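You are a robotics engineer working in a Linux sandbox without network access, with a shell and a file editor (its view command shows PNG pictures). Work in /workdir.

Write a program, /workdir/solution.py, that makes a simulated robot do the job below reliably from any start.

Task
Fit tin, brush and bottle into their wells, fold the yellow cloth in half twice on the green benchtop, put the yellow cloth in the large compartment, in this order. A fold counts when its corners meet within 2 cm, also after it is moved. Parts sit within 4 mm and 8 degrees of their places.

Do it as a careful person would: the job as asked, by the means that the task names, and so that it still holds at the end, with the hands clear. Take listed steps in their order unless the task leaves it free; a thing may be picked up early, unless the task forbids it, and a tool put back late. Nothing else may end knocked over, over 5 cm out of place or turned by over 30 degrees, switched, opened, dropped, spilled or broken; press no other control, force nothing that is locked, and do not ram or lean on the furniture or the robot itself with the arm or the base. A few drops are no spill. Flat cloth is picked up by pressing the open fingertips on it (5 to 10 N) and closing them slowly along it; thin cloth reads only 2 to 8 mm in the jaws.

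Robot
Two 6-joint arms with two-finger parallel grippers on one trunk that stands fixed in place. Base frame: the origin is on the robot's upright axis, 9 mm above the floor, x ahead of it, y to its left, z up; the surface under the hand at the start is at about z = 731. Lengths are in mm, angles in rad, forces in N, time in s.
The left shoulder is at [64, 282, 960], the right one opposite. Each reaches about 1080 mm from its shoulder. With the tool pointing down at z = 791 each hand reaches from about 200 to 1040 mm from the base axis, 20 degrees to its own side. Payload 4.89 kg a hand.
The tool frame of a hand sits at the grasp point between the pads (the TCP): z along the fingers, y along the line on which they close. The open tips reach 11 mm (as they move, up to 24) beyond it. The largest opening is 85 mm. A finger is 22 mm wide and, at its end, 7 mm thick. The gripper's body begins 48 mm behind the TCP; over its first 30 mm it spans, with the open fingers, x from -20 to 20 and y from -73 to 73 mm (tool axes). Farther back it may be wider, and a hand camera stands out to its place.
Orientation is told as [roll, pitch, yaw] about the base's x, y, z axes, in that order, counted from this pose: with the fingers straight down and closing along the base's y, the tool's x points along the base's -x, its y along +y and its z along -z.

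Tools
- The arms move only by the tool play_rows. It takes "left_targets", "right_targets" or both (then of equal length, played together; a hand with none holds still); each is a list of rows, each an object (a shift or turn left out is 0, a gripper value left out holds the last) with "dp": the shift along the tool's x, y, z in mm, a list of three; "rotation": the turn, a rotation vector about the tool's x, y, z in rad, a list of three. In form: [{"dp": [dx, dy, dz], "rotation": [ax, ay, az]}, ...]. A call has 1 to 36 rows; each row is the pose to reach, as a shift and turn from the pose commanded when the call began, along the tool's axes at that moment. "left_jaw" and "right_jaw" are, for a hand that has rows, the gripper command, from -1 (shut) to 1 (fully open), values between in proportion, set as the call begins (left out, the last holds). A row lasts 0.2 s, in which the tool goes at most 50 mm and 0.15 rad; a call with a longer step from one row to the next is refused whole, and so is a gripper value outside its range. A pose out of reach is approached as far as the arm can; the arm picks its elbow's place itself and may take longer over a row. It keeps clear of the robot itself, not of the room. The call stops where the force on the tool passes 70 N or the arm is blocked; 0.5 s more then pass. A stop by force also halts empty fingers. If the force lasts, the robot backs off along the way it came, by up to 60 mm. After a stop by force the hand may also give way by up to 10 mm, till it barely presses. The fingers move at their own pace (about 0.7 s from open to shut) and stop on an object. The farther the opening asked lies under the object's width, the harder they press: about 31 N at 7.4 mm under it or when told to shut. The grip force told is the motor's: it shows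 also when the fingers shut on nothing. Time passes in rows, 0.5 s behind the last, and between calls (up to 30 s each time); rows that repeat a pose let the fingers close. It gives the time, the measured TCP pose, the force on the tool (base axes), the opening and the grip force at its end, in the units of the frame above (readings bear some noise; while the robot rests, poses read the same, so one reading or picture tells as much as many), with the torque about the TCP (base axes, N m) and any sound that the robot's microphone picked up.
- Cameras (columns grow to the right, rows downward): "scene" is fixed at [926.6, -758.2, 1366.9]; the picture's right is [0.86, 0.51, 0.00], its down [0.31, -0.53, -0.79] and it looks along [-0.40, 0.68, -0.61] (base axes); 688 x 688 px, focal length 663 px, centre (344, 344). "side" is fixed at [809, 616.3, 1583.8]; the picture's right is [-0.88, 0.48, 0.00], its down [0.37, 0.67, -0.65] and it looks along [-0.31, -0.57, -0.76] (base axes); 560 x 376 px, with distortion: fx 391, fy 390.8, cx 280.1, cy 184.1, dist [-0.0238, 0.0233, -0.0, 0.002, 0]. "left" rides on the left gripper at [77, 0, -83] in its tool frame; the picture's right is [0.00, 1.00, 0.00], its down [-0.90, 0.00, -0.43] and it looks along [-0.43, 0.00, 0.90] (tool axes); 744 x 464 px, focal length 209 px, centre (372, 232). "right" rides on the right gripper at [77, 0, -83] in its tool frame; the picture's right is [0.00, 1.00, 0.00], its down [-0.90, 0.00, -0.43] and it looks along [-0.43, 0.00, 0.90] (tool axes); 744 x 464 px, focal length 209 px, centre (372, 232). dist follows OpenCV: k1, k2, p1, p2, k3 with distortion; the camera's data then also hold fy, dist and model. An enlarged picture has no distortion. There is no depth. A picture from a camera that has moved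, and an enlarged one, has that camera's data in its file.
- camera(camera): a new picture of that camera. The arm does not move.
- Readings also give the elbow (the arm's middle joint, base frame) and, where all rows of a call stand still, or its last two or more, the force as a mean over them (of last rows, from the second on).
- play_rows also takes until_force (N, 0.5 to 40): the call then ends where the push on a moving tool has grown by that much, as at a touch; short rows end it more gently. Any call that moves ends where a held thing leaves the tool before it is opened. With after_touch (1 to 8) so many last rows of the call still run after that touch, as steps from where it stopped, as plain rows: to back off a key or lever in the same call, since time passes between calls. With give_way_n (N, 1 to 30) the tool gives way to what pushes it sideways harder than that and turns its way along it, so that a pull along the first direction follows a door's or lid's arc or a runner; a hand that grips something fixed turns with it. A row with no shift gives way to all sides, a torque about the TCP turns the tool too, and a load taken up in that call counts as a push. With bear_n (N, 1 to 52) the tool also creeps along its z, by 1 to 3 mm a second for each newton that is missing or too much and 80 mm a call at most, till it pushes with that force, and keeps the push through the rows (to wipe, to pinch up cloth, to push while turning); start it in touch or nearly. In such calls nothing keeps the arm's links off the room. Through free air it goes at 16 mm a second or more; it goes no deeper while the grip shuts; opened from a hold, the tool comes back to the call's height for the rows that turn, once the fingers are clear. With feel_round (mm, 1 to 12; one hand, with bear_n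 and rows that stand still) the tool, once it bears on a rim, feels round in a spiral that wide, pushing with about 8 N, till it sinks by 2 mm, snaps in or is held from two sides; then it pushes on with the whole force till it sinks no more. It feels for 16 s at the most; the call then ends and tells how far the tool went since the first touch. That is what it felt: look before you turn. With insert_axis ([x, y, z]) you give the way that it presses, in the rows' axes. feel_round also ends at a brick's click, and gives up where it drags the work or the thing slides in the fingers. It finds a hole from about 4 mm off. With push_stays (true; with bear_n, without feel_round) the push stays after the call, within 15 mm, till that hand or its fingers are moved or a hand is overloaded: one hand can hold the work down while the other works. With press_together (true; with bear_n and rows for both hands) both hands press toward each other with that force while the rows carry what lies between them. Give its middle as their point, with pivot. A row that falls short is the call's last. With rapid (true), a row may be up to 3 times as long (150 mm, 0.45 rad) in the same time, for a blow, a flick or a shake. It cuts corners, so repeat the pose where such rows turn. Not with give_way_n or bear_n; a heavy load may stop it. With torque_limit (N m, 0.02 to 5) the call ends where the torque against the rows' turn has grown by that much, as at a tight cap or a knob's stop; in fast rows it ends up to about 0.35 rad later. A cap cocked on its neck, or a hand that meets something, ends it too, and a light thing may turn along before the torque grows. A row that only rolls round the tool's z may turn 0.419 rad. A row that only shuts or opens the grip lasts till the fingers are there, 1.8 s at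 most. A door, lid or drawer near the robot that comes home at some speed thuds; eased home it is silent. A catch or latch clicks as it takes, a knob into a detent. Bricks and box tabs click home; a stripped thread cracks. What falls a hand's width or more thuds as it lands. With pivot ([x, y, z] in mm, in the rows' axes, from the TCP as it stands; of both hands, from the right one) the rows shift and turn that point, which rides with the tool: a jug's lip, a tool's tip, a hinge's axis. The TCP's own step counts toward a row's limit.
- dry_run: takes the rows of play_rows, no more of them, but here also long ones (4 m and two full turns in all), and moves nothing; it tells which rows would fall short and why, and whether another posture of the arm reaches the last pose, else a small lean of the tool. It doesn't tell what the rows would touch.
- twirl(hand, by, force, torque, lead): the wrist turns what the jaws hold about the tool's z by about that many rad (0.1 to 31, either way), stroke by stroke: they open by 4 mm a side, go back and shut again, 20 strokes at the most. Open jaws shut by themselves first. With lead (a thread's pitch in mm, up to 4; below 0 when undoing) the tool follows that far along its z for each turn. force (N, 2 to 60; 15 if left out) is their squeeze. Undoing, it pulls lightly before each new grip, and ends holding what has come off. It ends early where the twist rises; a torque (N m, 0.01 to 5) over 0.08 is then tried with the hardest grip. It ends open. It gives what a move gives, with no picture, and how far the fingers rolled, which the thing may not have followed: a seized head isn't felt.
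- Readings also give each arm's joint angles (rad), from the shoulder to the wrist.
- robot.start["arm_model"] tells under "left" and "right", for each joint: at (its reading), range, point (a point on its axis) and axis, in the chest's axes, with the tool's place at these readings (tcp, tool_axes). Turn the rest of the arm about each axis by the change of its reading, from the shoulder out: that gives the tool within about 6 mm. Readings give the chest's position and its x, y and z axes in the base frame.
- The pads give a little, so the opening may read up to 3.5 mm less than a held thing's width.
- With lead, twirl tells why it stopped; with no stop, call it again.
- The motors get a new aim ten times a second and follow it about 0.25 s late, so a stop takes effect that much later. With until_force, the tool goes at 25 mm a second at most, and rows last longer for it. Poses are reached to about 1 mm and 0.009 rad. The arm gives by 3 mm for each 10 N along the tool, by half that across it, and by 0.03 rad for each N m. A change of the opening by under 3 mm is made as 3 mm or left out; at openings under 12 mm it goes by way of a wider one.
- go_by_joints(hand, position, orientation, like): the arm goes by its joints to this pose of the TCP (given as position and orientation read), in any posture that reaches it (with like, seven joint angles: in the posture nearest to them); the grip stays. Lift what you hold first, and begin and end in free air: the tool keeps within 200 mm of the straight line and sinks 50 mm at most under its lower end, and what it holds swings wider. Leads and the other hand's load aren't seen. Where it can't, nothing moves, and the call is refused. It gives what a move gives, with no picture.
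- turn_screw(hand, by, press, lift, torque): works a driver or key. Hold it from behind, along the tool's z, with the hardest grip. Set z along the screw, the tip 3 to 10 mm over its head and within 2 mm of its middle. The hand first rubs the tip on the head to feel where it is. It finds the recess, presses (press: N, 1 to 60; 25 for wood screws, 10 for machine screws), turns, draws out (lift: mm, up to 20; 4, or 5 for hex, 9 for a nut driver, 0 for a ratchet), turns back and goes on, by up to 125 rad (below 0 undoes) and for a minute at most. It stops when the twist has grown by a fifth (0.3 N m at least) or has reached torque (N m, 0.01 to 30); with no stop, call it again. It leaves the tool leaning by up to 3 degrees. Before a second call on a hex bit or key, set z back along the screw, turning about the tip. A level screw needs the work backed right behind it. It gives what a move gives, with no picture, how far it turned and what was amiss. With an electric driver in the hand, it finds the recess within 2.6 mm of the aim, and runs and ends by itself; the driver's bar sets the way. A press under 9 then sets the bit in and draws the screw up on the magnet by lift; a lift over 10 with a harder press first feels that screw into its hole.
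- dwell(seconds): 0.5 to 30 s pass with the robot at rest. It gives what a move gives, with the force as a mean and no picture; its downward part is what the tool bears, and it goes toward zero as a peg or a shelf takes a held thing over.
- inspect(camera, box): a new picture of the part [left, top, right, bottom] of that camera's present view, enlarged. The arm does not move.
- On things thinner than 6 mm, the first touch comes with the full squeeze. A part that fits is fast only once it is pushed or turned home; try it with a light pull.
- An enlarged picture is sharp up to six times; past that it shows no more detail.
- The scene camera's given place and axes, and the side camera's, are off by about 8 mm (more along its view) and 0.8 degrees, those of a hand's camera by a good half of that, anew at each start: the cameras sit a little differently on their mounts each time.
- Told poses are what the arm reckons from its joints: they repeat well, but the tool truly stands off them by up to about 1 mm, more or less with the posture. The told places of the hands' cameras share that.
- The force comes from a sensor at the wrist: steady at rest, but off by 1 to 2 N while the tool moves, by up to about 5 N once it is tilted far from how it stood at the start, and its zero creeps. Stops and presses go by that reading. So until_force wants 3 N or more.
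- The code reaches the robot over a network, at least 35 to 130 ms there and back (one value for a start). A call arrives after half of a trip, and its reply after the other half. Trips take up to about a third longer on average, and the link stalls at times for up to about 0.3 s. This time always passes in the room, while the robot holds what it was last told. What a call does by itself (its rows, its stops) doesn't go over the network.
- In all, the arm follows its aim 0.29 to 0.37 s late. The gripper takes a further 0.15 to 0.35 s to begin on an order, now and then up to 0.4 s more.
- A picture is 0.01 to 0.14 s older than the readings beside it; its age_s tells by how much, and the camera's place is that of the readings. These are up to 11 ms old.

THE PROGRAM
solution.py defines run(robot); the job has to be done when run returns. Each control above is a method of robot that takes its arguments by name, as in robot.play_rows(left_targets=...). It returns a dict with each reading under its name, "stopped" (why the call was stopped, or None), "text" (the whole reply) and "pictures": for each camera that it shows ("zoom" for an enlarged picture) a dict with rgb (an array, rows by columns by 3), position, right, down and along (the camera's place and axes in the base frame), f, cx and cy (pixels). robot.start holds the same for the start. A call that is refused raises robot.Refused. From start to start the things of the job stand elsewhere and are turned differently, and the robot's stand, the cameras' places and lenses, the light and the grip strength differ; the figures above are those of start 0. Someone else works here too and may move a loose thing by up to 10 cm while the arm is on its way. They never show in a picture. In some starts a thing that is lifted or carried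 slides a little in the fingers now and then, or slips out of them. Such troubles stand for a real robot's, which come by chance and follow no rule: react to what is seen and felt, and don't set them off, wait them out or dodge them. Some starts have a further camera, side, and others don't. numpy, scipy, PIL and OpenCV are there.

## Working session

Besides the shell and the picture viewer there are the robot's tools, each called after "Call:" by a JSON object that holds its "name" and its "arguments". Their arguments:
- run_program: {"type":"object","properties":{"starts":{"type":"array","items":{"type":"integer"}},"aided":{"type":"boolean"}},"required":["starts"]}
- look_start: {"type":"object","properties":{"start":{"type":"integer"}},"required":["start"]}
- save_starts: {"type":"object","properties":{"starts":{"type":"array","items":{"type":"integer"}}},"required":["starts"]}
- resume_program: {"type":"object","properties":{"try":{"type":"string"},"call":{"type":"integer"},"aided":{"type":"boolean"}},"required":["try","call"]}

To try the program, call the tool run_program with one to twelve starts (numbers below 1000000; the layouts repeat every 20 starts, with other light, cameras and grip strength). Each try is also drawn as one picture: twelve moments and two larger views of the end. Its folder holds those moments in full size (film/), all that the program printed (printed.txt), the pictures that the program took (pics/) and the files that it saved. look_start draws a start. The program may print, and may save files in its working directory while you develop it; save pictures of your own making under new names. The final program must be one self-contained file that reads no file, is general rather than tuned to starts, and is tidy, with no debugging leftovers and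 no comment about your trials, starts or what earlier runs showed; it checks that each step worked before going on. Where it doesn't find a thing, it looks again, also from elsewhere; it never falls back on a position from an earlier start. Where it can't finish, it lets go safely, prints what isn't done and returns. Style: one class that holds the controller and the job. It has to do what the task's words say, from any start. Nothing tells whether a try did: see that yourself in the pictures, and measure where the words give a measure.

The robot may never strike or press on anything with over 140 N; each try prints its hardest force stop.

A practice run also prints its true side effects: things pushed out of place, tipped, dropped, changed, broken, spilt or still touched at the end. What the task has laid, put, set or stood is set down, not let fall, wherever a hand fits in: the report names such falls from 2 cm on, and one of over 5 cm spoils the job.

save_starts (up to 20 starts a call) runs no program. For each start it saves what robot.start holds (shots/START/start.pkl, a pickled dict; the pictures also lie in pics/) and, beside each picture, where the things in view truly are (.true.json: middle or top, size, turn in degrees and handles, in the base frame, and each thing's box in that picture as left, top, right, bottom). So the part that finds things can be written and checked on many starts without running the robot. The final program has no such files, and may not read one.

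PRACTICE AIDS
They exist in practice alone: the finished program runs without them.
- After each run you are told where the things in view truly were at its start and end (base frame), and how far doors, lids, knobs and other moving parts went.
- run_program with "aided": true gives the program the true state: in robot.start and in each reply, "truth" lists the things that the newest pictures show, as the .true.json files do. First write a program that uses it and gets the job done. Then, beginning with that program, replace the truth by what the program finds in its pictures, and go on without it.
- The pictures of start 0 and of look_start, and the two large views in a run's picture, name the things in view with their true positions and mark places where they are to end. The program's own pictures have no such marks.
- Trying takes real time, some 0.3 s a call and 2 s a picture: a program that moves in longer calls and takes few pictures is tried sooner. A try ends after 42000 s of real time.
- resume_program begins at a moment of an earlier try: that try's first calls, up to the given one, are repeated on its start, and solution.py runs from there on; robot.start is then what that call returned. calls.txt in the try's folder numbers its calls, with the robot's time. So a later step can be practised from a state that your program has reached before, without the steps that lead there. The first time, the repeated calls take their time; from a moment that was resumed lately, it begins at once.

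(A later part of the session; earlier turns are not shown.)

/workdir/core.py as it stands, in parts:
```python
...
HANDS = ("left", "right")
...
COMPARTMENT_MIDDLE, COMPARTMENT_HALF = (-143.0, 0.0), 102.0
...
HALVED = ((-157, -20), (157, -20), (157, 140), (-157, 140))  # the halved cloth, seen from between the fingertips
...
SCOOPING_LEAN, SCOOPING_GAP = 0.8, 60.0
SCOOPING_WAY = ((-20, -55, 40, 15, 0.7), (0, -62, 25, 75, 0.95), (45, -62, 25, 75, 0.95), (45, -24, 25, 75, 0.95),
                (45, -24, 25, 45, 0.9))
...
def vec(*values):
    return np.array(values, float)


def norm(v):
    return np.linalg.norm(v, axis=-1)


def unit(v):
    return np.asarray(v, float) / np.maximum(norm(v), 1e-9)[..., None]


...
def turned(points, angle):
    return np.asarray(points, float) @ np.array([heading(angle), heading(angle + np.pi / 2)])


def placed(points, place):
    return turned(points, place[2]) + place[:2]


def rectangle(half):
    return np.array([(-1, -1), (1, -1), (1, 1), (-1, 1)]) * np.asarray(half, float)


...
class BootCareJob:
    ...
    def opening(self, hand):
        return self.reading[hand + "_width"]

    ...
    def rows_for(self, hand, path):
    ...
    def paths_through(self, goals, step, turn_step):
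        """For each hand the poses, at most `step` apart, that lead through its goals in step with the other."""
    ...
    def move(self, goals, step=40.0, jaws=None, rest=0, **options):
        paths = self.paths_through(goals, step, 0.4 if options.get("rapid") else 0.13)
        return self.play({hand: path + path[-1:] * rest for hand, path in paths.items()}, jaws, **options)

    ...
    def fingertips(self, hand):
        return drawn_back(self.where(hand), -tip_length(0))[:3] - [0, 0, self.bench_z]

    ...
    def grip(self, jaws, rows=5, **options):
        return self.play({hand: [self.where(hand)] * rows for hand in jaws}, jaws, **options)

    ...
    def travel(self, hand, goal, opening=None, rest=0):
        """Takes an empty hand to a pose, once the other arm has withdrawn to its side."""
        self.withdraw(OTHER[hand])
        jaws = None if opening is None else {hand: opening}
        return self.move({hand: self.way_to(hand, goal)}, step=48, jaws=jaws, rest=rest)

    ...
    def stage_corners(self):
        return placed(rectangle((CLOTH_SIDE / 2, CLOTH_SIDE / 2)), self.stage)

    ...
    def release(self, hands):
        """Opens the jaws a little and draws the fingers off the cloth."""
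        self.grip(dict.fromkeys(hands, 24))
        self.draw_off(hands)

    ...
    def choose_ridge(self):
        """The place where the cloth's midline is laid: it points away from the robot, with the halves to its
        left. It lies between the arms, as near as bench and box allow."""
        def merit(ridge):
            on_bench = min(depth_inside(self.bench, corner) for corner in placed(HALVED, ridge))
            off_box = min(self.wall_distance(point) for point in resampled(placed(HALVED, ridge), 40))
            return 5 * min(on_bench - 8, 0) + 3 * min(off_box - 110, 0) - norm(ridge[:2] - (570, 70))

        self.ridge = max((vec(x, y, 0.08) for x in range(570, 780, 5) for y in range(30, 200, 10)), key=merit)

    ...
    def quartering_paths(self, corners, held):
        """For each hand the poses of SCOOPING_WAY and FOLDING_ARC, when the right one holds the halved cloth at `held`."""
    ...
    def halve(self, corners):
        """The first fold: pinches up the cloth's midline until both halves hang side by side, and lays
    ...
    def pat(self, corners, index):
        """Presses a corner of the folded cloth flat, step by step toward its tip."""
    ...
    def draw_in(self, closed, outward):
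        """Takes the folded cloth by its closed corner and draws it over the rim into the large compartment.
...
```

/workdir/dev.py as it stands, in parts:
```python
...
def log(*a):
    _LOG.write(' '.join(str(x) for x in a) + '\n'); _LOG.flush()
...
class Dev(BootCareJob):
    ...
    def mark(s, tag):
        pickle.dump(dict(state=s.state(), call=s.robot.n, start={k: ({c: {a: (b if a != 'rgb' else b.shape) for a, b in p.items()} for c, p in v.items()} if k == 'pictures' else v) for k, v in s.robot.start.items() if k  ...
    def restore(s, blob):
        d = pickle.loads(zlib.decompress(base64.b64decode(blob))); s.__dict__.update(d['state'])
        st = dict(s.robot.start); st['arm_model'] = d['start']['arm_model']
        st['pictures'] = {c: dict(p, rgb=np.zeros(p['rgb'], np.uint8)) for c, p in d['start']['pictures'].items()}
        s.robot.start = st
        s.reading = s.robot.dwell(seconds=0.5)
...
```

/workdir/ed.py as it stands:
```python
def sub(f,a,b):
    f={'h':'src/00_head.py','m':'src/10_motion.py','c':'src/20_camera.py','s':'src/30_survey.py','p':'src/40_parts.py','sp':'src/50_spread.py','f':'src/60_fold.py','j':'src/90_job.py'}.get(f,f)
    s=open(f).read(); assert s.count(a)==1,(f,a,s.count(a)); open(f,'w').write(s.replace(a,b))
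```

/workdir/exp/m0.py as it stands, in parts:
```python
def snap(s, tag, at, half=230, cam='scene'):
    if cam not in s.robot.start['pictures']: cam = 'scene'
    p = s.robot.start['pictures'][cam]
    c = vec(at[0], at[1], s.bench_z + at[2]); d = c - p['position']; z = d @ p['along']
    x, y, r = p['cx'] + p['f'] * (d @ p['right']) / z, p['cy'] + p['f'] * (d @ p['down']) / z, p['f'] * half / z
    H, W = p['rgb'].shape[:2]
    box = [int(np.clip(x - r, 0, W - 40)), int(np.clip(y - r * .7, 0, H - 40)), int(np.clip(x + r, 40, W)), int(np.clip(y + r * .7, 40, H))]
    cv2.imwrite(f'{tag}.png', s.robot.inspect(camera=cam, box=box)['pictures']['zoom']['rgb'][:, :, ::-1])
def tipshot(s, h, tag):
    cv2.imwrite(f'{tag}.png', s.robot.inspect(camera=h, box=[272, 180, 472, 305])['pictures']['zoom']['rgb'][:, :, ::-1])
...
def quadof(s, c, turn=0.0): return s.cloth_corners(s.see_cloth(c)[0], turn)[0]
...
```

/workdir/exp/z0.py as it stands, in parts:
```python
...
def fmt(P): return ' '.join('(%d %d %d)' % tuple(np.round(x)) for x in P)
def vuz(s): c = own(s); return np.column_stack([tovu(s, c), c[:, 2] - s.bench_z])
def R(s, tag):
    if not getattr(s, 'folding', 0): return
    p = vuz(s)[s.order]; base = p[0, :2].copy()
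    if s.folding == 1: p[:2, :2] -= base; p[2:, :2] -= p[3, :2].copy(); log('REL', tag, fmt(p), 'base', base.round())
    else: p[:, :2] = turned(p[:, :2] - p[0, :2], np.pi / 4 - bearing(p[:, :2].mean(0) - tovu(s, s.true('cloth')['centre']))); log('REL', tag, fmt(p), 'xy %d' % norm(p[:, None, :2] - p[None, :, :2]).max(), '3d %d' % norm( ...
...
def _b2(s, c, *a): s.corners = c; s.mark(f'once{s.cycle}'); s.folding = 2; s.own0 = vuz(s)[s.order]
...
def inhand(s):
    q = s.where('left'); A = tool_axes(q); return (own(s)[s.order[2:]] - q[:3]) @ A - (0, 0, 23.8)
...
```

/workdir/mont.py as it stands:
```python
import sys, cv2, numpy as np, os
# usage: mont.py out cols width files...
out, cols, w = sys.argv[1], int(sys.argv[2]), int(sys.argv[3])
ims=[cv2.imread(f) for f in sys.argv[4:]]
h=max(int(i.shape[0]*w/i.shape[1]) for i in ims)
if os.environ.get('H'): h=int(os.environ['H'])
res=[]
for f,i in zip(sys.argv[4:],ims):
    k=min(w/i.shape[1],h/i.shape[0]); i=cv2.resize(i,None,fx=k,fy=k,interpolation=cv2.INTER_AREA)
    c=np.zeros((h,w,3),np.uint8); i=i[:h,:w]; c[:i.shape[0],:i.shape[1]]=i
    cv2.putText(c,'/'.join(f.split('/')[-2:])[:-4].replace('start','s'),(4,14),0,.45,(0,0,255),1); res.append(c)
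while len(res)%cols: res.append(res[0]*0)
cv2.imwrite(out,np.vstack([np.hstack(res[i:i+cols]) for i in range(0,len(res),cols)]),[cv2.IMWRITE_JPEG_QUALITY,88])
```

```bash
cd /workdir && cat mk.sh build.sh dev.py exp/z0.py exp/m0.py exp/m1.py exp/g2.py exp/z2.py a12.py
```

```text
#!/bin/bash
# usage: mk.sh X [mark.pk]
cd /workdir; cat exp/z0.py exp/$1.py > exp/_.py; ./build.sh exp/_.py $2
mkdir -p /tmp/000_start0 && cd /tmp/000_start0 && python3 -c "import runpy;runpy.run_path('/workdir/solution.py');print('import ok')"
#!/bin/bash
# usage: build.sh [experiment.py [mark.pk ...]]
cd /workdir; cat src/*.py > core.py
if [ -z "$1" ]; then cp core.py solution.py; exit; fi
cat core.py dev.py > solution.py
if [ -n "$2" ]; then python3 -c "
import sys,zlib,base64
print('BLOB =', repr(base64.b64encode(zlib.compress(open(sys.argv[1],'rb').read())).decode()))" $2 >> solution.py; fi
cat $1 >> solution.py; python3 -m py_compile solution.py


# ---------------- development harness (not part of the final program)
import pickle, time, traceback, functools, base64, zlib
np.set_printoptions(precision=2, suppress=True, linewidth=220)
_LOG = open('log.txt', 'w')
def log(*a):
    _LOG.write(' '.join(str(x) for x in a) + '\n'); _LOG.flush()
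def brief(x):
    if isinstance(x, dict) and 'image' in x: return f"<view {x.get('n')}>"
    if isinstance(x, dict): return '{' + ', '.join(f'{k}:{brief(v)}' for k, v in x.items()) + '}'
    if isinstance(x, np.ndarray): return str(x).replace('\n', '') if x.size <= 16 else f'<{x.shape}>'
    if isinstance(x, (tuple, list)): return '(' + ', '.join(brief(v) for v in x[:8]) + ')'
    if isinstance(x, (float, np.floating)): return '%.2f' % x
    if callable(x): return 'fn'
    return str(x)
class Spy:
    def __init__(s, robot):
        s.robot = robot; s.start = robot.start; s.Refused = robot.Refused; s.n = 0; s.truth = {}; s.pic = None; s.note(robot.start)
    def note(s, r):
        for x in r.get('truth') or []: s.truth[x['name']] = x
        if r.get('pictures'): s.pic = list(r['pictures'].values())[0]
    def __getattr__(s, name):
        def call(**kw):
            r = getattr(s.robot, name)(**kw); s.n += 1; s.note(r)
            if r.get('stopped') and 'as much as was asked' not in r['stopped']: log('   STOP', s.n, r['stopped'])
            extra = [l for l in r['text'].split('\n') if 'sound' in l or 'heard' in l or 'short' in l or 'felt' in l]
            if extra and name != 'dry_run': log('   TEXT', s.n, [l[:10] + l[l.find('('):][:75] if '(' in l else l for l in extra])
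            return r
        return call
class Dev(BootCareJob):
    depth = 0
    def __init__(s, robot):
        super().__init__(Spy(robot))
    def state(s): return {k: v for k, v in s.__dict__.items() if k not in ('robot', 'reading', 'depth') and not callable(v)}
    def mark(s, tag):
        pickle.dump(dict(state=s.state(), call=s.robot.n, start={k: ({c: {a: (b if a != 'rgb' else b.shape) for a, b in p.items()} for c, p in v.items()} if k == 'pictures' else v) for k, v in s.robot.start.items() if k in ('arm_model', 'pictures')}), open(f'mark_{tag}.pk', 'wb')); log('MARK', tag, 'call', s.robot.n)
    def restore(s, blob):
        d = pickle.loads(zlib.decompress(base64.b64decode(blob))); s.__dict__.update(d['state'])
        st = dict(s.robot.start); st['arm_model'] = d['start']['arm_model']
        st['pictures'] = {c: dict(p, rgb=np.zeros(p['rgb'], np.uint8)) for c, p in d['start']['pictures'].items()}
        s.robot.start = st
        s.reading = s.robot.dwell(seconds=0.5)
    def look(s, hand, *a, **k):
        v = super().look(hand, *a, **k); v['n'] = s.robot.n
        cv2.imwrite(f'v{s.robot.n:03d}.png', s.robot.pic['rgb'][:, :, ::-1])
        pickle.dump(dict(view={k: x for k, x in v.items() if k != 'image'}, truth=dict(s.robot.truth), state=s.state(), where={h: s.where(h) for h in HANDS}, width={h: s.opening(h) for h in HANDS}), open(f'v{s.robot.n:03d}.pkl', 'wb'))
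        return v
    def true(s, key):
        for n, t in s.robot.truth.items():
            if key in n: return t
    def tell(s, key):
        t = s.true(key)
        return '' if not t else str({k: t[k] for k in ('centre', 'yaw', 'tilt', 'own_corners', 'lies_open', 'top_z', 'top') if k in t}).replace('.0', '').replace("'", '')
def trace(*names):
    for name in names:
        def make(name, f):
            @functools.wraps(f)
            def g(s, *a, **k):
                s.depth += 1
                try: r = f(s, *a, **k)
                finally: s.depth -= 1
                key = next((x for x in a if isinstance(x, str) and x in PARTS), None)
                log(' ' * s.depth + f"[{s.robot.n} {s.reading['time']:.0f}s] {name}({', '.join(brief(x) for x in a)}) -> {brief(r)}", s.tell(key) if key else '')
                return r
            return g
        setattr(Dev, name, make(name, getattr(Dev, name)))
def guarded(f):
    def run(robot):
        s = Dev(robot); t = time.time()
        try: f(s)
        except Exception: log(traceback.format_exc()); print(traceback.format_exc().strip().split('\n')[-1][:200])
        log('END', s.reading['time'], 'real', time.time() - t, 'cpu', time.process_time())
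    return run
def cheat(s):
    t = s.true('benchtop'); s.bench_z = t['top'][2]; a = np.radians(t['yaw'] + 90)
    s.bench = placed(rectangle((345, 610)), vec(*t['top'][:2], a))
    s.box = vec(*(vec(*s.true('care box')['centre'][:2]) + 103 * heading(a)), a)
    s.T = vec(*t['top'][:2], a)
def tplace(s, name):
    t = s.true(name); return vec(*t['centre'][:2], np.radians(t['yaw']))
def after(name, g):
    f = getattr(Dev, name)
    def w(s, *a, **k):
        r = f(s, *a, **k); g(s, r, *a); return r
    setattr(Dev, name, w)
def before(name, g):
    f = getattr(Dev, name)
    def w(s, *a, **k):
        g(s, *a); return f(s, *a, **k)
    setattr(Dev, name, w)
import os
RUN = int(os.path.basename(os.getcwd())[:3]); START = int(os.path.basename(os.getcwd()).split('start')[1])
def tovu(s, p): return turned(np.asarray(p)[..., :2] - s.T[:2], -s.T[2])
def own(s): return np.array(s.true('cloth')['own_corners'])
def now(s): return f"[{s.robot.n} {s.reading['time']:.0f}s]"
def fmt(P): return ' '.join('(%d %d %d)' % tuple(np.round(x)) for x in P)
def vuz(s): c = own(s); return np.column_stack([tovu(s, c), c[:, 2] - s.bench_z])
def R(s, tag):
    if not getattr(s, 'folding', 0): return
    p = vuz(s)[s.order]; base = p[0, :2].copy()
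    if s.folding == 1: p[:2, :2] -= base; p[2:, :2] -= p[3, :2].copy(); log('REL', tag, fmt(p), 'base', base.round())
    else: p[:, :2] = turned(p[:, :2] - p[0, :2], np.pi / 4 - bearing(p[:, :2].mean(0) - tovu(s, s.true('cloth')['centre']))); log('REL', tag, fmt(p), 'xy %d' % norm(p[:, None, :2] - p[None, :, :2]).max(), '3d %d' % norm(p[:, None] - p[None]).max(), 'base', base.round())
def _sv(s, *a): t = s.true('benchtop'); s.T = vec(*t['top'][:2], np.radians(t['yaw'] + 90))
before('survey', _sv); after('survey', lambda s, r: (log('places', s.places, 'z err %.1f' % (s.bench_z - s.true('benchtop')['top'][2])), s.mark('survey')))
def _fo(s, r, view, image, outline, place, z, spans):
    if spans == (8, 4, 2): log('    fit dz %.1f share %.2f' % (r[1] - z, r[3]))
after('fit_outline', _fo)
trace('locate', 'fit_part', 'take', 'carry', 'lower_into_well', 'sits_in_well', 'stand_up', 'set_aside', 'search', 'nudge')
after('lying_place', lambda s, r, name, *a: r is not None and log('LYING', r, s.tell(name)))
after('calibrate', lambda s, r, h: r or log('CALIBRATION FAILED', h))
def _mb(s, r):
    t = s.true('care box'); log(now(s), 'box', s.box, 'err', (placed(BOX_MIDDLE, s.box) - t['centre'][:2]).round(1))
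after('measure_box', _mb)
def _see(s, r, *a):
    outline = r[0]; cs, stray = s.cloth_corners(outline)
    pickle.dump(dict(outline=outline, own=own(s), z=s.bench_z, view=s.robot.n, stage=s.stage, open=s.true('cloth')['lies_open'], let_go_at=s.let_go_at), open(f'o{s.robot.n:03d}.pk', 'wb'))
    log('SEE', now(s), fmt(vuz(s)), 'open', s.true('cloth')['lies_open'], 'quad', norm(cs - np.roll(cs, -1, 0)).round(), 'stray %.0f' % stray, np.round([-depth_inside(outline, c) for c in cs]) if stray < 50 else '')
after('see_cloth', _see)
def _pp(s, r, hand, point, *a):
    d = norm(own(s)[:, :2] - point); s.picks = dict(getattr(s, 'picks', None) or {}, **{hand: '%s%d:%d' % (hand[0], d.argmin(), d.min())})
after('pinch_pose', _pp)
def _pinch(s, r, G, *a):
    if getattr(s, 'folding', 0): pass
    else: log('  pinch', [(getattr(s, 'picks', None) or {}).get(h) for h in G], [s.opening(h) for h in G])
after('pinch', _pinch)
after('lay_out', lambda s, r: log('  lay_out', r, np.round(norm(s.let_go_at[0] - s.let_go_at[-1]))))
after('trail', lambda s, r, *a: log('  trail')); after('iron', lambda s, r, *a: log('  iron'))
def _spread(s, *a): s.folding = 0; s.picks = {}
before('spread', _spread); before('shake_out', lambda s: (_spread(s), log('REOPEN')))
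def _flat(s, r, *a):
    s.cycle = getattr(s, 'cycle', -1) + 1
    if r is not None: s.corners = r; s.mark(f'flat{s.cycle}')
after('spread', _flat)
def _b1(s, c, *a):
    s.folding = 1; s.corners = c; o = own(s)[:, :2]; s.order = [int(norm(o - c[i]).argmin()) for i in (3, 2, 1, 0)]
def _b2(s, c, *a): s.corners = c; s.mark(f'once{s.cycle}'); s.folding = 2; s.own0 = vuz(s)[s.order]
before('halve', _b1); before('quarter', _b2)
for _n in ('halve', 'quarter'): after(_n, lambda s, r, *a: R(s, 'fold%d' % s.folding) if r else log('LOST'))
def inhand(s):
    q = s.where('left'); A = tool_axes(q); return (own(s)[s.order[2:]] - q[:3]) @ A - (0, 0, 23.8)
before('carry_cloth', lambda s, *a: s.folding == 2 and (tipshot(s, 'left', f'tip{s.cycle}'), log('WIDTHS', [s.opening(h) for h in HANDS], fmt(inhand(s)))))
before('release', lambda s, *a: (R(s, 'down'), getattr(s, 'folding', 0) and log('W', [s.opening(h) for h in HANDS])))
after('draw_in', lambda s, r, *a: R(s, 'stowed'))
after('judge_fold', lambda s, r, *a: log('JUDGE excess %.0f short %.0f' % (r[1], depth_inside(r[0], r[2]))))
def _st(s, c, *a): s.corners = c; s.mark(f'twice{s.cycle}')
before('stow', _st); after('stow', lambda s, r, *a: (log('STOW', r, now(s)), s.mark(f'boxed{s.cycle}')))
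before('pack_cloth', lambda s: s.mark('parts'))
def verdict(s):
    for name in PARTS:
        t = s.true(name); log('VERDICT', name, (vec(*t['centre'][:2]) - s.well(name)[:2]).round(1), 'foot %.0f' % (t['foot_top_z'][0] - s.bench_z), 'tilt', t['tilt'])
after('pat', lambda s, r, *a: R(s, 'patted'))
def snap(s, tag, at, half=230, cam='scene'):
    if cam not in s.robot.start['pictures']: cam = 'scene'
    p = s.robot.start['pictures'][cam]
    c = vec(at[0], at[1], s.bench_z + at[2]); d = c - p['position']; z = d @ p['along']
    x, y, r = p['cx'] + p['f'] * (d @ p['right']) / z, p['cy'] + p['f'] * (d @ p['down']) / z, p['f'] * half / z
    H, W = p['rgb'].shape[:2]
    box = [int(np.clip(x - r, 0, W - 40)), int(np.clip(y - r * .7, 0, H - 40)), int(np.clip(x + r, 40, W)), int(np.clip(y + r * .7, 40, H))]
    cv2.imwrite(f'{tag}.png', s.robot.inspect(camera=cam, box=box)['pictures']['zoom']['rgb'][:, :, ::-1])
def tipshot(s, h, tag):
    cv2.imwrite(f'{tag}.png', s.robot.inspect(camera=h, box=[272, 180, 472, 305])['pictures']['zoom']['rgb'][:, :, ::-1])
def up(q, d): return at_height(q, q[2] + d)
def clear_parts(s):
    spots = [placed(p, s.T) for p in ((-300, 570), (-200, 570), (-100, 570), (0, 570), (100, 570), (-300, 470))]
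    for name in PARTS:
        part = PARTS[name]
        for _ in range(3):
            p = tplace(s, name)
            if tovu(s, p)[1] > min(tovu(s, s.stage)[1] + 380, 520): break
            for n in PARTS: s.places[n] = tplace(s, n)
            g = pose(p, s.bench_z + 4 + tip_length(part['width']), s.grasp_yaw('left', name, p))
            s.travel('left', at_height(g, g[2] + 75), part['width'] + 16)
            if norm((tplace(s, name) - p)[:2]) > 3: continue
            s.move({'left': g}, step=15); s.grip({'left': 0})
            spot = next(x for x in spots if min(norm(x - tplace(s, n)[:2]) for n in PARTS) > 85)
            e = pose(spot, g[2] + 5, s.arm_bearing('left', spot))
            s.move({'left': [up(g, 100), up(e, 95), up(e, 15)]}); s.move({'left': e}, step=8); s.grip({'left': 85}, rows=3); s.rise('left', 130)
def begin(s):
    cheat(s); s.heap = own(s)[:, :2]
    for hand in ('right', 'left'): any(s.calibrate(hand) for _ in range(3))
    s.choose_stage(); clear_parts(s); s.mark('parts'); s.heap = np.array(s.true('cloth')['corners'])[:, :2]
def quadof(s, c, turn=0.0): return s.cloth_corners(s.see_cloth(c)[0], turn)[0]
_mv2 = Dev.move
def _move2(s, goals, *a, **k):
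    r = _mv2(s, goals, *a, **k)
    if getattr(s, 'verbose', 0): R(s, 'mv')
    return r
Dev.move = _move2
def snap(s, tag, at, half=230, cam='scene'):
    if cam not in s.robot.start['pictures']: cam = 'scene'
    p = s.robot.start['pictures'][cam]
    c = vec(at[0], at[1], s.bench_z + at[2]); d = c - p['position']; z = d @ p['along']
    x, y, r = p['cx'] + p['f'] * (d @ p['right']) / z, p['cy'] + p['f'] * (d @ p['down']) / z, p['f'] * half / z
    H, W = p['rgb'].shape[:2]
    box = [int(np.clip(x - r, 0, W - 40)), int(np.clip(y - r * .7, 0, H - 40)), int(np.clip(x + r, 40, W)), int(np.clip(y + r * .7, 40, H))]
    cv2.imwrite(f'{tag}.png', s.robot.inspect(camera=cam, box=box)['pictures']['zoom']['rgb'][:, :, ::-1])
def tipshot(s, h, tag):
    cv2.imwrite(f'{tag}.png', s.robot.inspect(camera=h, box=[272, 180, 472, 305])['pictures']['zoom']['rgb'][:, :, ::-1])
def up(q, d): return at_height(q, q[2] + d)
def clear_parts(s):
    spots = [placed(p, s.T) for p in ((-300, 570), (-200, 570), (-100, 570), (0, 570), (100, 570), (-300, 470))]
    for name in PARTS:
        part = PARTS[name]
        for _ in range(3):
            p = tplace(s, name)
            if tovu(s, p)[1] > min(tovu(s, s.stage)[1] + 380, 520): break
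            for n in PARTS: s.places[n] = tplace(s, n)
            g = pose(p, s.bench_z + 4 + tip_length(part['width']), s.grasp_yaw('left', name, p))
            s.travel('left', at_height(g, g[2] + 75), part['width'] + 16)
            if norm((tplace(s, name) - p)[:2]) > 3: continue
            s.move({'left': g}, step=15); s.grip({'left': 0})
            spot = next(x for x in spots if min(norm(x - tplace(s, n)[:2]) for n in PARTS) > 85)
            e = pose(spot, g[2] + 5, s.arm_bearing('left', spot))
            s.move({'left': [up(g, 100), up(e, 95), up(e, 15)]}); s.move({'left': e}, step=8); s.grip({'left': 85}, rows=3); s.rise('left', 130)
def begin(s):
    cheat(s); s.heap = own(s)[:, :2]
    for hand in ('right', 'left'): any(s.calibrate(hand) for _ in range(3))
    s.choose_stage(); clear_parts(s); s.mark('parts'); s.heap = np.array(s.true('cloth')['corners'])[:, :2]
def quadof(s, c, turn=0.0): return s.cloth_corners(s.see_cloth(c)[0], turn)[0]
_mv = Dev.move
def _move(s, goals, step=40.0, *a, **k):
    r = _mv(s, goals, step, *a, **k)
    if step == 8 and getattr(s, 'folding', 0) == 2 and len(goals) == 2:
        log('LIFTED', [s.opening(h) for h in HANDS]); [tipshot(s, h, f'tip{s.cycle}{h[0]}') for h in HANDS]
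    return r
Dev.move = _move
_mv2 = Dev.move
def _move2(s, goals, *a, **k):
    r = _mv2(s, goals, *a, **k)
    if getattr(s, 'verbose', 0): R(s, 'mv')
    return r
Dev.move = _move2
def pat(s, corner, out, insets, force, gap=0, across=False):
    for d in insets:
        p = corner - d * out; hand = s.handier(p); q = s.reaching(hand, p, s.ground(p) + 4, s.easy_yaw(hand, p, bearing(out) + across * np.pi / 2))
        s.withdraw(OTHER[hand])
        s.move({hand: (s.way_to(hand, drawn_back(q, 100)) if norm((s.where(hand) - q)[:3]) > 80 else []) + [drawn_back(q, 28)]}, jaws={hand: gap})
        s.move({hand: drawn_back(q, 6)}, step=5, until_force=5); s.grip({hand: gap}, rows=6, bear_n=force); R(s, 'under')
        s.move({hand: drawn_back(q, 28)}, step=10); R(s, f'pat {d} {force}')
    s.rise(hand, 130)
def cyc(s, c, n, cycle):
    if c is None or not s.fold_over(FOLDS[0], c): return
    c = quadof(s, c, -0.65)
    force, inset, tilt = ((18, 14, 0.3), (18, 13, 0.12), (12, 14, 0.3))[n % 3]; log('VARIANT', force, tilt)
    if not s.fold_over(dict(FOLDS[1], insets=(inset, 14), splays=(tilt, 0.05), thinnest=(3.3, 2.0), force=force), c): return
    c = quadof(s, placed(rectangle((80, 80)) + (0, -60), s.stage), 0.7)
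    if abs(norm(c - np.roll(c, 1, 0)) - 160).max() > 25: return
    s.pat(c, 2); c = quadof(s, c, 0.7); snap(s, f'twice{cycle}', vec(*c.mean(0), 0), 140); s.corners = c; s.mark(f'twice{cycle}')
    hold = s.draw_in(c[0], unit(c[0] - c[2])); c = quadof(s, placed(rectangle((80, 80)) + COMPARTMENT_MIDDLE, s.box), 1.5)
    s.pat(c, 2); c = quadof(s, c, 1.5); snap(s, f'boxed{cycle}', vec(*c.mean(0), 0), 140)
@guarded
def run(s):
    begin(s); expected = s.heap; t0 = time.time()
    for cycle in range(6):
        cyc(s, s.spread(expected), START + cycle, cycle)
        if time.time() - t0 > 1800: break
        s.shake_out(); expected = s.stage_corners()
def snap(s, tag, at, half=230, cam='scene'):
    if cam not in s.robot.start['pictures']: cam = 'scene'
    p = s.robot.start['pictures'][cam]
    c = vec(at[0], at[1], s.bench_z + at[2]); d = c - p['position']; z = d @ p['along']
    x, y, r = p['cx'] + p['f'] * (d @ p['right']) / z, p['cy'] + p['f'] * (d @ p['down']) / z, p['f'] * half / z
    H, W = p['rgb'].shape[:2]
    box = [int(np.clip(x - r, 0, W - 40)), int(np.clip(y - r * .7, 0, H - 40)), int(np.clip(x + r, 40, W)), int(np.clip(y + r * .7, 40, H))]
    cv2.imwrite(f'{tag}.png', s.robot.inspect(camera=cam, box=box)['pictures']['zoom']['rgb'][:, :, ::-1])
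def tipshot(s, h, tag):
    cv2.imwrite(f'{tag}.png', s.robot.inspect(camera=h, box=[272, 180, 472, 305])['pictures']['zoom']['rgb'][:, :, ::-1])
def up(q, d): return at_height(q, q[2] + d)
def clear_parts(s):
    spots = [placed(p, s.T) for p in ((-300, 570), (-200, 570), (-100, 570), (0, 570), (100, 570), (-300, 470))]
    for name in PARTS:
        part = PARTS[name]
        for _ in range(3):
            p = tplace(s, name)
            if tovu(s, p)[1] > min(tovu(s, s.stage)[1] + 380, 520): break
            for n in PARTS: s.places[n] = tplace(s, n)
            g = pose(p, s.bench_z + 4 + tip_length(part['width']), s.grasp_yaw('left', name, p))
            s.travel('left', at_height(g, g[2] + 75), part['width'] + 16)
            if norm((tplace(s, name) - p)[:2]) > 3: continue
            s.move({'left': g}, step=15); s.grip({'left': 0})
            spot = next(x for x in spots if min(norm(x - tplace(s, n)[:2]) for n in PARTS) > 85)
            e = pose(spot, g[2] + 5, s.arm_bearing('left', spot))
            s.move({'left': [up(g, 100), up(e, 95), up(e, 15)]}); s.move({'left': e}, step=8); s.grip({'left': 85}, rows=3); s.rise('left', 130)
def begin(s):
    cheat(s); s.heap = own(s)[:, :2]
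    for hand in ('right', 'left'): any(s.calibrate(hand) for _ in range(3))
    s.choose_stage(); clear_parts(s); s.mark('parts'); s.heap = np.array(s.true('cloth')['corners'])[:, :2]
def quadof(s, c, turn=0.0): return s.cloth_corners(s.see_cloth(c)[0], turn)[0]
_mv2 = Dev.move
def _move2(s, goals, *a, **k):
    r = _mv2(s, goals, *a, **k)
    if getattr(s, 'verbose', 0): R(s, 'mv')
    return r
Dev.move = _move2
@guarded
def run(s):
    s.restore(BLOB); s.cycle = 0
    c = quadof(s, s.stage_corners()); s.withdraw(*HANDS)
    end = vec(*turned((545, 50), s.stage[2]), s.stage[2])
    if not s.halve(c, end): return
    c = quadof(s, placed(rectangle((76, 152)) + (56, 0), end)); log('corners', fmt(np.column_stack([tovu(s, c), np.zeros(4)])))
    _b2(s, c)
    paths = s.quartering_paths(c, s.fingertips('right')[:2], 0.7)
    s.travel('left', paths['left'][0], SCOOPING_GAP)
    P = s.paths_through(paths, 120, 0.4)
    log(len(P['left']), s.robot.dry_run(**{h + "_targets": s.rows_for(h, p[:36]) for h, p in P.items()})['text'][:500])
    at = vec(*(c[0] + c[1]) / 2, 30)
    for i in range(1, len(paths['left'])):
        if i == 5: s.grip({'left': 0}, rows=7); tipshot(s, 'left', 'shut'); log('W', [s.opening(h) for h in HANDS], fmt(inhand(s)))
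        ok = s.move({h: p[i] for h, p in paths.items()}, step=5 if i < 5 else 15, rest=1, **(dict(until_force=10) if i < 5 else {}))
        snap(s, f's{i:02d}', at if i < 6 else vec(*c.mean(0), 50), 150 if i < 6 else 220, 'side')
        snap(s, f'r{i:02d}', at if i < 6 else vec(*c.mean(0), 50), 150 if i < 6 else 220)
        if i < 5: tipshot(s, 'left', f't{i}')
        log(i, ok, fmt(vuz(s)[s.order] - s.own0), '|', fmt(inhand(s)), [s.opening(h) for h in HANDS])
    s.release(HANDS); c = quadof(s, c[[2, 3]].repeat(2, 0) + turned(rectangle((1, 1)), 0) + (0, -70)); R(s, 'fold2'); snap(s, 's20', vec(*c.mean(0), 0), 140, 'side')
def misdrop(name, offset, height):
    real = Dev.lower_into_well; done = []
    def f(s, n, standing):
        if n != name or done: return real(s, n, standing)
        done.append(1); w = s.well(n); g = pose(w[:2] + turned(offset, s.box[2]), standing, s.easy_yaw('right', w, w[2]))
        s.carry('right', n, g); s.move({'right': at_height(g, standing + height)}, until_force=5); log('MISDROP', name)
    Dev.lower_into_well = f
@guarded
def run(s):
    if START == 29: misdrop('brush', (55, 0), 44)
    try: s.run()
    finally: verdict(s); R(s, 'final')
import sys,glob,re
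def P(l): return [[int(x) for x in p.split()] for p in re.findall(r'\(([^)]*)\)',l)]
def S(p): return ' '.join(','.join(map(str,x)) for x in p)
for f in sorted(glob.glob(f'runs/{sys.argv[1]}*/log.txt')):
    out=[];sees=0;n=f.split('/')[1].split('start')[1]
    def flush():
        if out: print(n,' '.join(out)); out.clear()
    for l in open(f):
        l=l.strip()
        if l.startswith('SEE'): sees+=1; v=l.split()[1][1:]; out and out.append('v'+v)
        elif l.startswith('MARK flat'): flush(); out.append(f'S{sees}'); sees=0
        elif l.startswith('plan') and not re.match(r'plan \[0\.\s+(1.1|1.)\s+0.7',l): out.append(re.sub(r'\s+',' ',l[4:]))
        elif l.startswith('VARIANT'): out.append('<'+l[8:]+'>')
        elif l.startswith('WIDTHS') and any(x.startswith('F1') for x in out) and not any(x.startswith('|') for x in out): out.append(l[7:].replace(' ',''))
        elif l.startswith('LIFTED'): out.append('w'+l[7:].replace(' ',''))
        elif l.startswith('REL fold1'): p=P(l); out.append(f'F1 {S(p[1:3])} z{p[0][2]},{p[3][2]}')
        elif l.startswith('REL fold2') or l.startswith('REL stowed') or l.startswith('REL patted') and 'xy' in l:
            if 'patted' in l:
                k=max(i for i,x in enumerate(out) if x.startswith('|')); old=out.pop(k); l=l.replace('patted','fold' if 'F2' in old else '')
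            m=re.search(r'xy (\d+) 3d (\d+)',l); p=P(l); out.append(('| F2' if 'fold' in l else '| B')+f' {m[1]}/{m[2]}'+(f' z{p[0][2]} {S(p[1:])}' if int(m[1])<45 else ''))
        elif l.startswith('JUDGE'): out.append('['+l[6:]+']')
        elif l.startswith('LOST'): out.append('LOST')
        elif l.startswith('STOW'): out.append(l.split()[1])
        elif l.startswith('Traceback'): out.append('CRASH')
        elif l.startswith('REOPEN'): out or out.append(f'(S{sees})'); flush(); sees=-1
    out or out.append(f'(S{sees})'); flush()
```

```bash
cd /workdir && python3 - <<'E'
from ed import sub
sub('exp/z0.py','for i in (3, 2, 1, 0)]','for i in (1, 2, 3, 0)]')
sub('f','norm(ridge[:2] - (570, 70))','norm(ridge[:2] - (590, 70))')
sub('f','for x in range(570, 780, 5)','for x in range(590, 780, 5)')
sub('h','''((-20, -55, 40, 15, 0.7), (0, -62, 25, 75, 0.95), (45, -62, 25, 75, 0.95),''','''((-20, -50, 40, 15, 0.7), (0, -54, 25, 75, 0.95), (45, -54, 25, 75, 0.95),''')
E
cat exp/m0.py - > exp/g3.py <<'E'
@guarded
def run(s):
    s.restore(BLOB); s.cycle = 0; s.choose_ridge(); log('ridge', s.ridge, 'stage', s.stage)
    c = quadof(s, s.stage_corners())
    if not s.halve(c): return
    c = quadof(s, placed(HALVED, s.ridge)); log('corners', fmt(np.column_stack([turned(c - s.ridge[:2], -s.ridge[2]), np.zeros(4)])))
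    _b2(s, c)
    paths = s.quartering_paths(c, s.fingertips('right')[:2])
    s.travel('left', paths['left'][0], SCOOPING_GAP)
    P = s.paths_through(paths, 120, 0.4)
    log(len(P['left']), s.robot.dry_run(**{h + "_targets": s.rows_for(h, p[:36]) for h, p in P.items()})['text'][:500])
    at = vec(*(c[0] + c[3]) / 2, 30)
    for i in range(1, len(paths['left'])):
        if i == 5: s.grip({'left': 0}, rows=7); tipshot(s, 'left', 'shut'); log('W', [s.opening(h) for h in HANDS], fmt(inhand(s)))
        ok = s.move({h: p[i] for h, p in paths.items()}, step=5 if i < 5 else 15, rest=1, **(dict(until_force=10) if i < 5 else {}))
        snap(s, f's{i:02d}', at if i < 6 else vec(*c.mean(0), 50), 150 if i < 6 else 220, 'side')
        if i < 5: tipshot(s, 'left', f't{i}')
        log(i, ok, fmt(vuz(s)[s.order] - s.own0), '|', fmt(inhand(s)), [s.opening(h) for h in HANDS])
    s.release(HANDS); c = quadof(s, placed(rectangle((80, 80)) + (78, 60), s.ridge)); R(s, 'fold2'); snap(s, 's20', vec(*c.mean(0), 0), 140, 'side')
    s.pat(c, 2); c = quadof(s, c); s.corners = c; s.mark('twice0')
    hold = s.draw_in(c[0], unit(c[0] - c[2])); c = quadof(s, placed(rectangle((80, 80)) + COMPARTMENT_MIDDLE, s.box), 1.5)
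    s.pat(c, 2); c = quadof(s, c, 1.5); snap(s, f's21', vec(*c.mean(0), 0), 140)
E
./mk.sh g3 runs/020_start0/mark_flat.pk && python3 names.py core.py
```

```text
import ok
undefined attrs ['fold_over']
unused methods ['__init__', 'choose_ridge', 'halve', 'quarter', 'pat', 'run']
undefined names ['FOLDS', 'trouble']
unused top ['run']
```

Call:
{"name": "resume_program", "arguments": {"try": "020_start0", "call": 259, "aided": true}}

```text
start 0: the program ran to its end; ended at 923 s after 97 calls; force stops 0; side effects: none; picture: runs/083_start0/film.png
truly, at the start (base frame, mm): red balm tin middle [557.0, 405.0, 743.0], turned 30.0 degrees; boot brush middle [581.0, 296.0, 745.0], turned 75.0 degrees; small oil bottle middle [532.0, 163.0, 764.0], turned -27.0 degrees; yellow cloth middle [764.0, 230.0, 752.0], its own corners [[713.0, 371.0, 736.0], [737.0, 219.0, 731.0], [889.0, 146.0, 731.0], [675.0, 188.0, 731.0]], 28% lying open; green benchtop top [816.0, -4.0, 731.0], turned -86.0 degrees; large compartment top [644.0, -351.0, 735.0], turned -86.0 degrees; black care box middle [684.0, -348.0, 746.0], turned -86.0 degrees
truly, at the end (base frame, mm): red balm tin middle [557.0, 405.0, 743.0], turned 30.0 degrees; boot brush middle [476.0, 543.0, 745.0], turned 35.0 degrees; small oil bottle middle [576.0, 549.0, 764.0], turned 20.0 degrees; yellow cloth middle [632.0, -364.0, 743.0], its own corners [[562.0, -280.0, 736.0], [568.0, -288.0, 743.0], [538.0, -291.0, 739.0], [555.0, -339.0, 754.0]], 27% lying open; green benchtop top [816.0, -4.0, 731.0], turned -86.0 degrees; large compartment top [644.0, -351.0, 735.0], turned -86.0 degrees; black care box middle [684.0, -348.0, 746.0], turned -86.0 degrees
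```

```bash
cd /workdir; cut -c1-260 runs/083_start0/log.txt; cd runs/083_start0; H=220 python3 ../../mont.py ../../view/m.jpg 5 320 s0*.png s1*.png s2*.png t?.png shut.png; ls v*.png
```

```text
ridge [625.    70.     0.08] stage [649.88  23.7    0.07]
SEE [4 745s] (-7 -124 0) (-6 188 9) (-306 190 11) (-318 -111 7) open 1.0 quad [317. 310. 313. 316.] stray 8 [6. 4. 8. 7.]
REL down (0 0 2) (-9 -3 11) (2 -3 17) (0 0 8) base [-30. 229.]
W [2.3, 2.9]
REL fold1 (0 0 2) (-9 -3 11) (2 -4 17) (0 0 8) base [-31. 227.]
SEE [18 790s] (-31 227 2) (-41 223 11) (-340 219 17) (-341 223 8) open 0.5 quad [322. 159. 312. 157.] stray 18 [18.  2.  2.  5.]
corners (-161 -14 0) (161 -20 0) (155 139 0) (-156 143 0)
MARK once0 call 18
19 every row is in reach
1 True (0 0 0) (0 0 0) (-1 0 0) (-2 -3 -2) | (4 46 8) (14 47 13) [59.9, 2.9]
2 True (0 0 0) (0 0 0) (-2 -9 -6) (1 -25 -3) | (40 36 -21) (44 24 -16) [59.9, 2.9]
3 True (0 0 0) (0 0 0) (2 1 -5) (8 -17 3) | (37 16 -18) (35 3 -15) [59.9, 2.9]
4 True (0 0 0) (0 0 0) (6 2 16) (11 -13 15) | (18 17 -31) (23 6 -22) [59.9, 2.9]
W [2.9, 2.9] (21 -1 -28) (23 -1 -10)
5 True (0 0 0) (0 0 0) (20 -6 43) (27 -11 34) | (17 1 -30) (23 1 -12) [4.9, 3.2]
   STOP 37 stopped in row 5 (right hand): the held thing left the tool; the commanded pose is now the measured one
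6 False (1 -1 0) (2 0 0) (59 2 86) (62 -3 76) | (18 0 -31) (23 -1 -13) [2.3, 0.0]
7 True (1 -1 0) (2 0 0) (140 -4 139) (133 -8 131) | (17 0 -31) (24 0 -13) [2.3, 0.0]
8 True (1 -1 0) (2 0 0) (211 -3 122) (199 -8 118) | (18 0 -32) (23 -1 -13) [2.3, 0.0]
9 True (1 -1 0) (2 0 0) (262 -3 72) (248 -8 71) | (18 1 -31) (24 0 -13) [2.3, 0.0]
10 True (1 -1 0) (2 -1 1) (278 -3 45) (263 -8 44) | (17 0 -31) (24 0 -13) [2.3, 0.0]
11 True (7 -2 -2) (12 -5 0) (287 -3 36) (273 -8 34) | (18 0 -32) (23 -1 -13) [2.3, 0.0]
REL down (0 0 0) (-4 -6 11) (-26 -12 53) (-42 -15 42) xy 44 3d 61 base [-24. 224.]
W [2.3, 0.0]
   TEXT 50 ['left hand (row 4: joint 3 at its end (1 is at the shoulder); short by 14.0 mm and 0.0']
   TEXT 52 ['left hand (row 2: joint 3 at its end (1 is at the shoulder); short by 29.0 mm and 0.0']
   TEXT 54 ['left hand (row 1: joint 3 at its end (1 is at the shoulder); short by 10.0 mm and 0.0']
SEE [58 838s] (-24 223 2) (-29 220 11) (-22 251 0) (-70 246 18) open 0.3 quad [154. 190. 179. 163.] stray 12 [12.  2.  5.  6.]
REL fold2 (0 0 2) (-4 -4 11) (2 28 0) (-47 21 18) xy 51 3d 53 base [-24. 223.]
REL patted (0 0 2) (-1 -2 5) (1 34 0) (-46 21 17) xy 51 3d 53 base [-24. 223.]
SEE [75 866s] (-24 223 2) (-26 221 5) (-22 257 0) (-70 246 17) open 0.3 quad [154. 192. 179. 162.] stray 11 [11.  2.  2.  6.]
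MARK twice0 call 75
REL down (0 0 5) (-10 -5 13) (-12 26 22) (-58 12 23) xy 59 3d 62 base [-273. -258.]
W [85.1, 2.3]
REL stowed (0 0 5) (-9 -5 13) (-9 25 12) (-58 12 23) xy 59 3d 62 base [-273. -258.]
SEE [88 907s] (-273 -258 5) (-267 -267 13) (-297 -267 12) (-284 -316 23) open 0.27 quad [147. 146. 190. 190.] stray 12 [ 3.  9.  3. 12.]
REL patted (0 0 5) (-8 -5 12) (-9 25 8) (-58 12 23) xy 59 3d 62 base [-273. -258.]
SEE [96 922s] (-273 -258 5) (-267 -266 12) (-297 -267 8) (-284 -316 23) open 0.27 quad [147. 143. 189. 191.] stray 13 [ 4.  8.  2. 13.]
END 922.5 real 738.4293661117554 cpu 3.644972363
v003.png
v004.png
v017.png
v018.png
v053.png
v055.png
v057.png
v058.png
v074.png
v075.png
v087.png
v088.png
v095.png
v096.png
```

View /workdir/view/m.jpg

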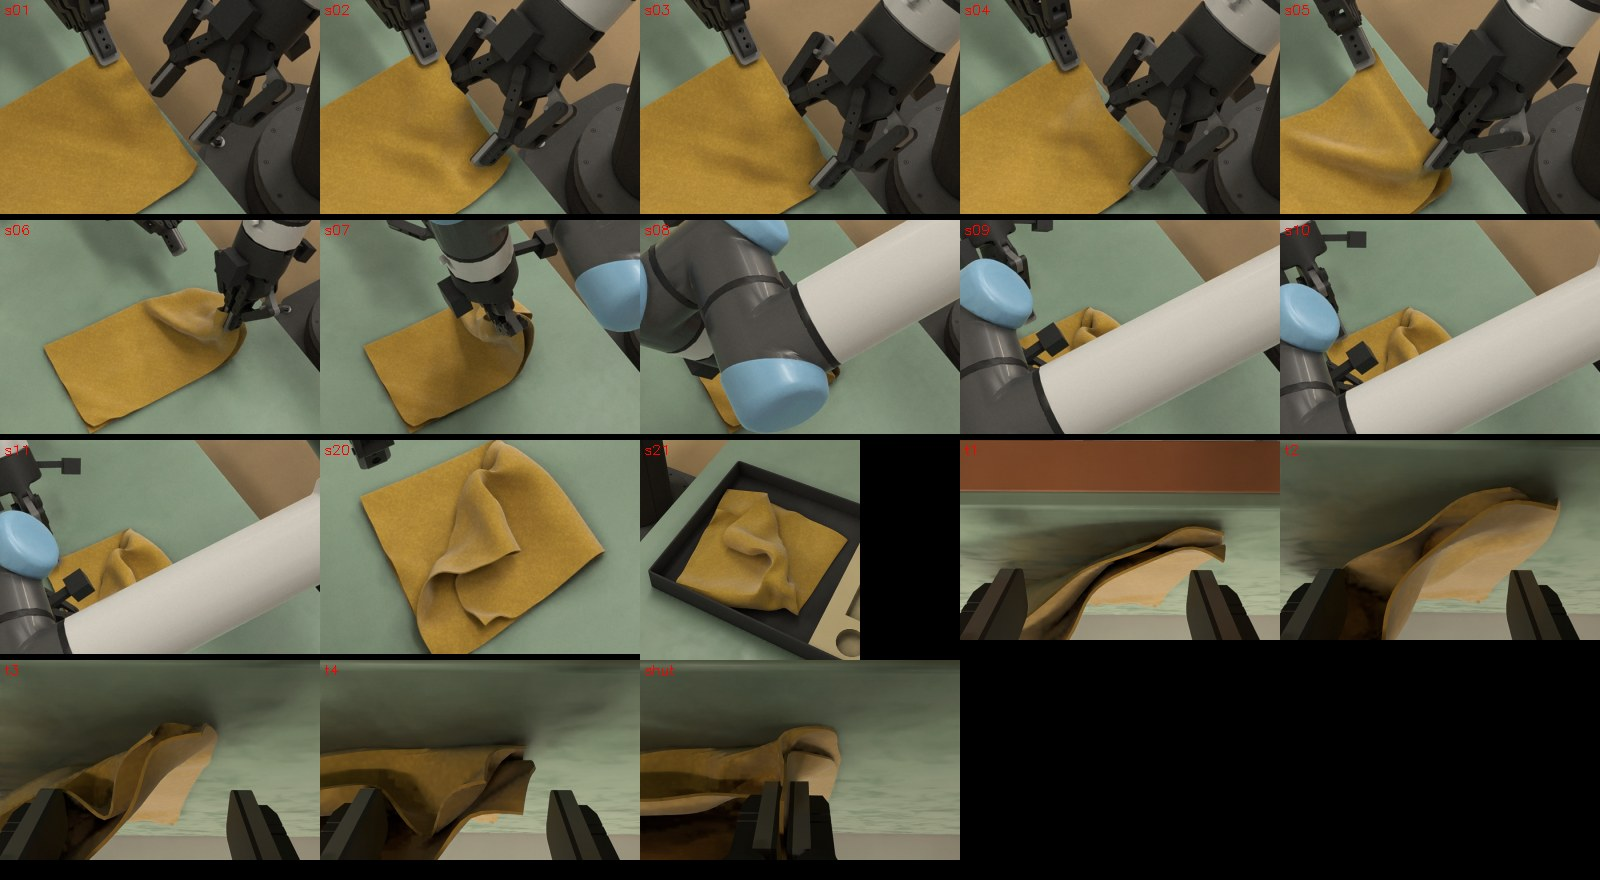

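```bash
cd /workdir && cut -c1-220 runs/081_start0/log.txt; grep -n -A24 "def quartering_paths" runs/081_start0/solution.py 2>/dev/null | head -50; ls runs/081_start0 | head -60; cd runs/081_start0; H=220 python3 ../../mont.py ../../view/m.jpg 5 320 s0*.png s1*.png s2*.png r0[5-9].png r1*.png t?.png shut.png
```

```text
SEE [4 745s] (-7 -124 0) (-6 188 9) (-306 190 11) (-318 -111 7) open 1.0 quad [317. 311. 312. 316.] stray 8 [5. 4. 8. 7.]
REL down (0 0 0) (-7 1 13) (3 -3 8) (0 0 7) base [-129.  258.]
W [2.3, 2.9]
REL fold1 (0 0 0) (-7 1 13) (3 -3 8) (0 0 6) base [-129.  258.]
SEE [17 784s] (-129 -50 8) (-136 259 13) (-129 258 0) (-131 -47 6) open 0.52 quad [158. 316. 159. 316.] stray 16 [15.  3.  7.  1.]
corners (-283 -49 0) (-125 -52 0) (-126 264 0) (-285 267 0)
MARK once0 call 17
19 left hand would fall short: row 16, 17, 18, 19 (row 16: joint 6 at its end (1 is at the shoulder); short by 37.0 mm and 0.07 rad; another posture of the arm reaches the last pose)
1 True (0 0 0) (0 0 0) (-8 -1 -3) (-10 -2 -2) | (58 18 11) (54 17 13) [59.6, 2.9]
2 True (0 0 0) (0 0 0) (-9 0 -4) (-15 -2 -1) | (57 48 -19) (49 46 -18) [59.6, 2.9]
3 True (0 0 0) (0 0 0) (-3 3 19) (1 10 17) | (6 27 -31) (8 23 -21) [59.6, 2.9]
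4 True (0 0 0) (0 0 0) (-8 5 20) (-3 11 18) | (2 26 -31) (5 22 -21) [59.6, 2.9]
W [2.3, 2.9] (-8 0 -33) (-1 0 -23)
5 True (0 0 0) (0 0 0) (-19 29 69) (-11 31 63) | (-8 0 -33) (-2 1 -24) [2.3, 2.9]
6 True (0 0 0) (0 0 0) (-18 93 126) (-10 92 120) | (-8 0 -32) (-1 0 -24) [2.3, 2.9]
7 True (0 0 0) (0 0 0) (-18 162 154) (-10 156 149) | (-7 -1 -32) (-2 1 -25) [2.3, 2.9]
8 True (0 0 0) (0 0 0) (-19 234 129) (-10 227 126) | (-8 0 -31) (-1 0 -25) [2.3, 2.9]
   TEXT 50 ['left hand (row 1: joint 6 at its end (1 is at the shoulder); short by 14.0 mm and 0.0']
9 True (0 0 0) (0 0 0) (-19 234 130) (-10 226 127) | (-7 0 -32) (-1 1 -25) [2.3, 2.9]
   TEXT 53 ['left hand (row 2: joint 6 at its end (1 is at the shoulder); short by 15.0 mm and 0.0']
10 True (0 0 0) (0 0 0) (-18 240 119) (-11 233 116) | (-7 0 -32) (-1 1 -25) [2.3, 2.9]
   TEXT 56 ['left hand (row 1: joint 6 at its end (1 is at the shoulder); short by 7.0 mm and 0.01']
11 True (0 0 0) (0 0 0) (-18 244 112) (-10 236 110) | (-7 0 -31) (-1 1 -25) [2.3, 2.9]
REL down (0 0 0) (-7 1 13) (-11 -65 120) (-4 -69 116) xy 70 3d 137 base [-129.  258.]
W [2.3, 2.9]
   TEXT 60 ['left hand (row 2: joint 6 at its end (1 is at the shoulder); short by 18.0 mm and 0.0']
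SEE [64 837s] (-153 257 13) (-136 259 14) (-129 259 0) (-148 242 16) open 0.29 quad [163. 160. 176. 175.] stray 20 [ 3.  2.  6. 20.]
REL fold2 (0 0 0) (-7 1 14) (-24 0 13) (-20 -15 16) xy 25 3d 30 base [-129.  259.]
END 837.2 real 475.89580035209656 cpu 3.684093465
1253:    def quartering_paths(self, corners, held, lean):
1254-        """For each hand the poses of SCOOPING_WAY and FOLDING_ARC, when the right one holds the halved cloth at `held`."""
1255-        carried, target = corners[1], corners[2]
1256-        crease = vec(*(carried + target) / 2, bearing(target - carried))
1257-        corner, ridge = turned(np.array([carried, held]) - crease[:2], -crease[2])
1258-        paths = {hand: [] for hand in HANDS}
1259-
1260-        def add(hand, xy, height, yaw, leaning):
1261-            paths[hand].append(self.tip_pose(placed(xy, crease), height, crease[2] + yaw, turned(leaning, crease[2])))
1262-
1263-        for ahead, aside, height, lift in SCOOPING_WAY:
1264-            add("left", corner + (ahead, aside), height, -1.5 * np.pi, (SCOOPING_LEAN, 0))
1265-            add("right", ridge + 0.35 * (lift - 15) * vec(1, -1), lift, -np.pi, (0, -LAYING_LEAN))
1266-        grip = corner + FACE_GRIP
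1267-        for ahead, up, share, roll, tilt in FOLDING_ARC:
1268-            shift = (1 + ahead) / 2 * vec(*LANDING_SHIFT)
1269-            add("left", grip * (-ahead, 1) + shift, -up * grip[0], -1.5 * np.pi, (share * lean, 0))
1270-            add("right", ridge * (-ahead, 1) + shift, -up * ridge[0], (roll - 1) * np.pi, (0, -tilt))
1271-        return paths
1272-
1273-    def carry_cloth(self, paths, legs):
1274-        """Takes the cloth in both hands along legs (first pose, last pose, step) of their paths. Tells
1275-        whether both held it all the way."""
1276-        return all(all(map(self.has_cloth, HANDS))
1277-                   and self.move({hand: path[first:last] for hand, path in paths.items()}, step, rest=2, rapid=step > 50)
calls.txt
film
film.png
log.txt
mark_once0.pk
o004.pk
o017.pk
o064.pk
pics
printed.txt
r01.png
r02.png
r03.png
r04.png
r05.png
r06.png
r07.png
r08.png
r09.png
r10.png
r11.png
s01.png
s02.png
s03.png
s04.png
s05.png
s06.png
s07.png
s08.png
s09.png
s10.png
s11.png
s20.png
shut.png
solution.py
t1.png
t2.png
t3.png
t4.png
v003.pkl
v003.png
v004.pkl
v004.png
v016.pkl
v016.png
v017.pkl
v017.png
v063.pkl
v063.png
v064.pkl
v064.png
```

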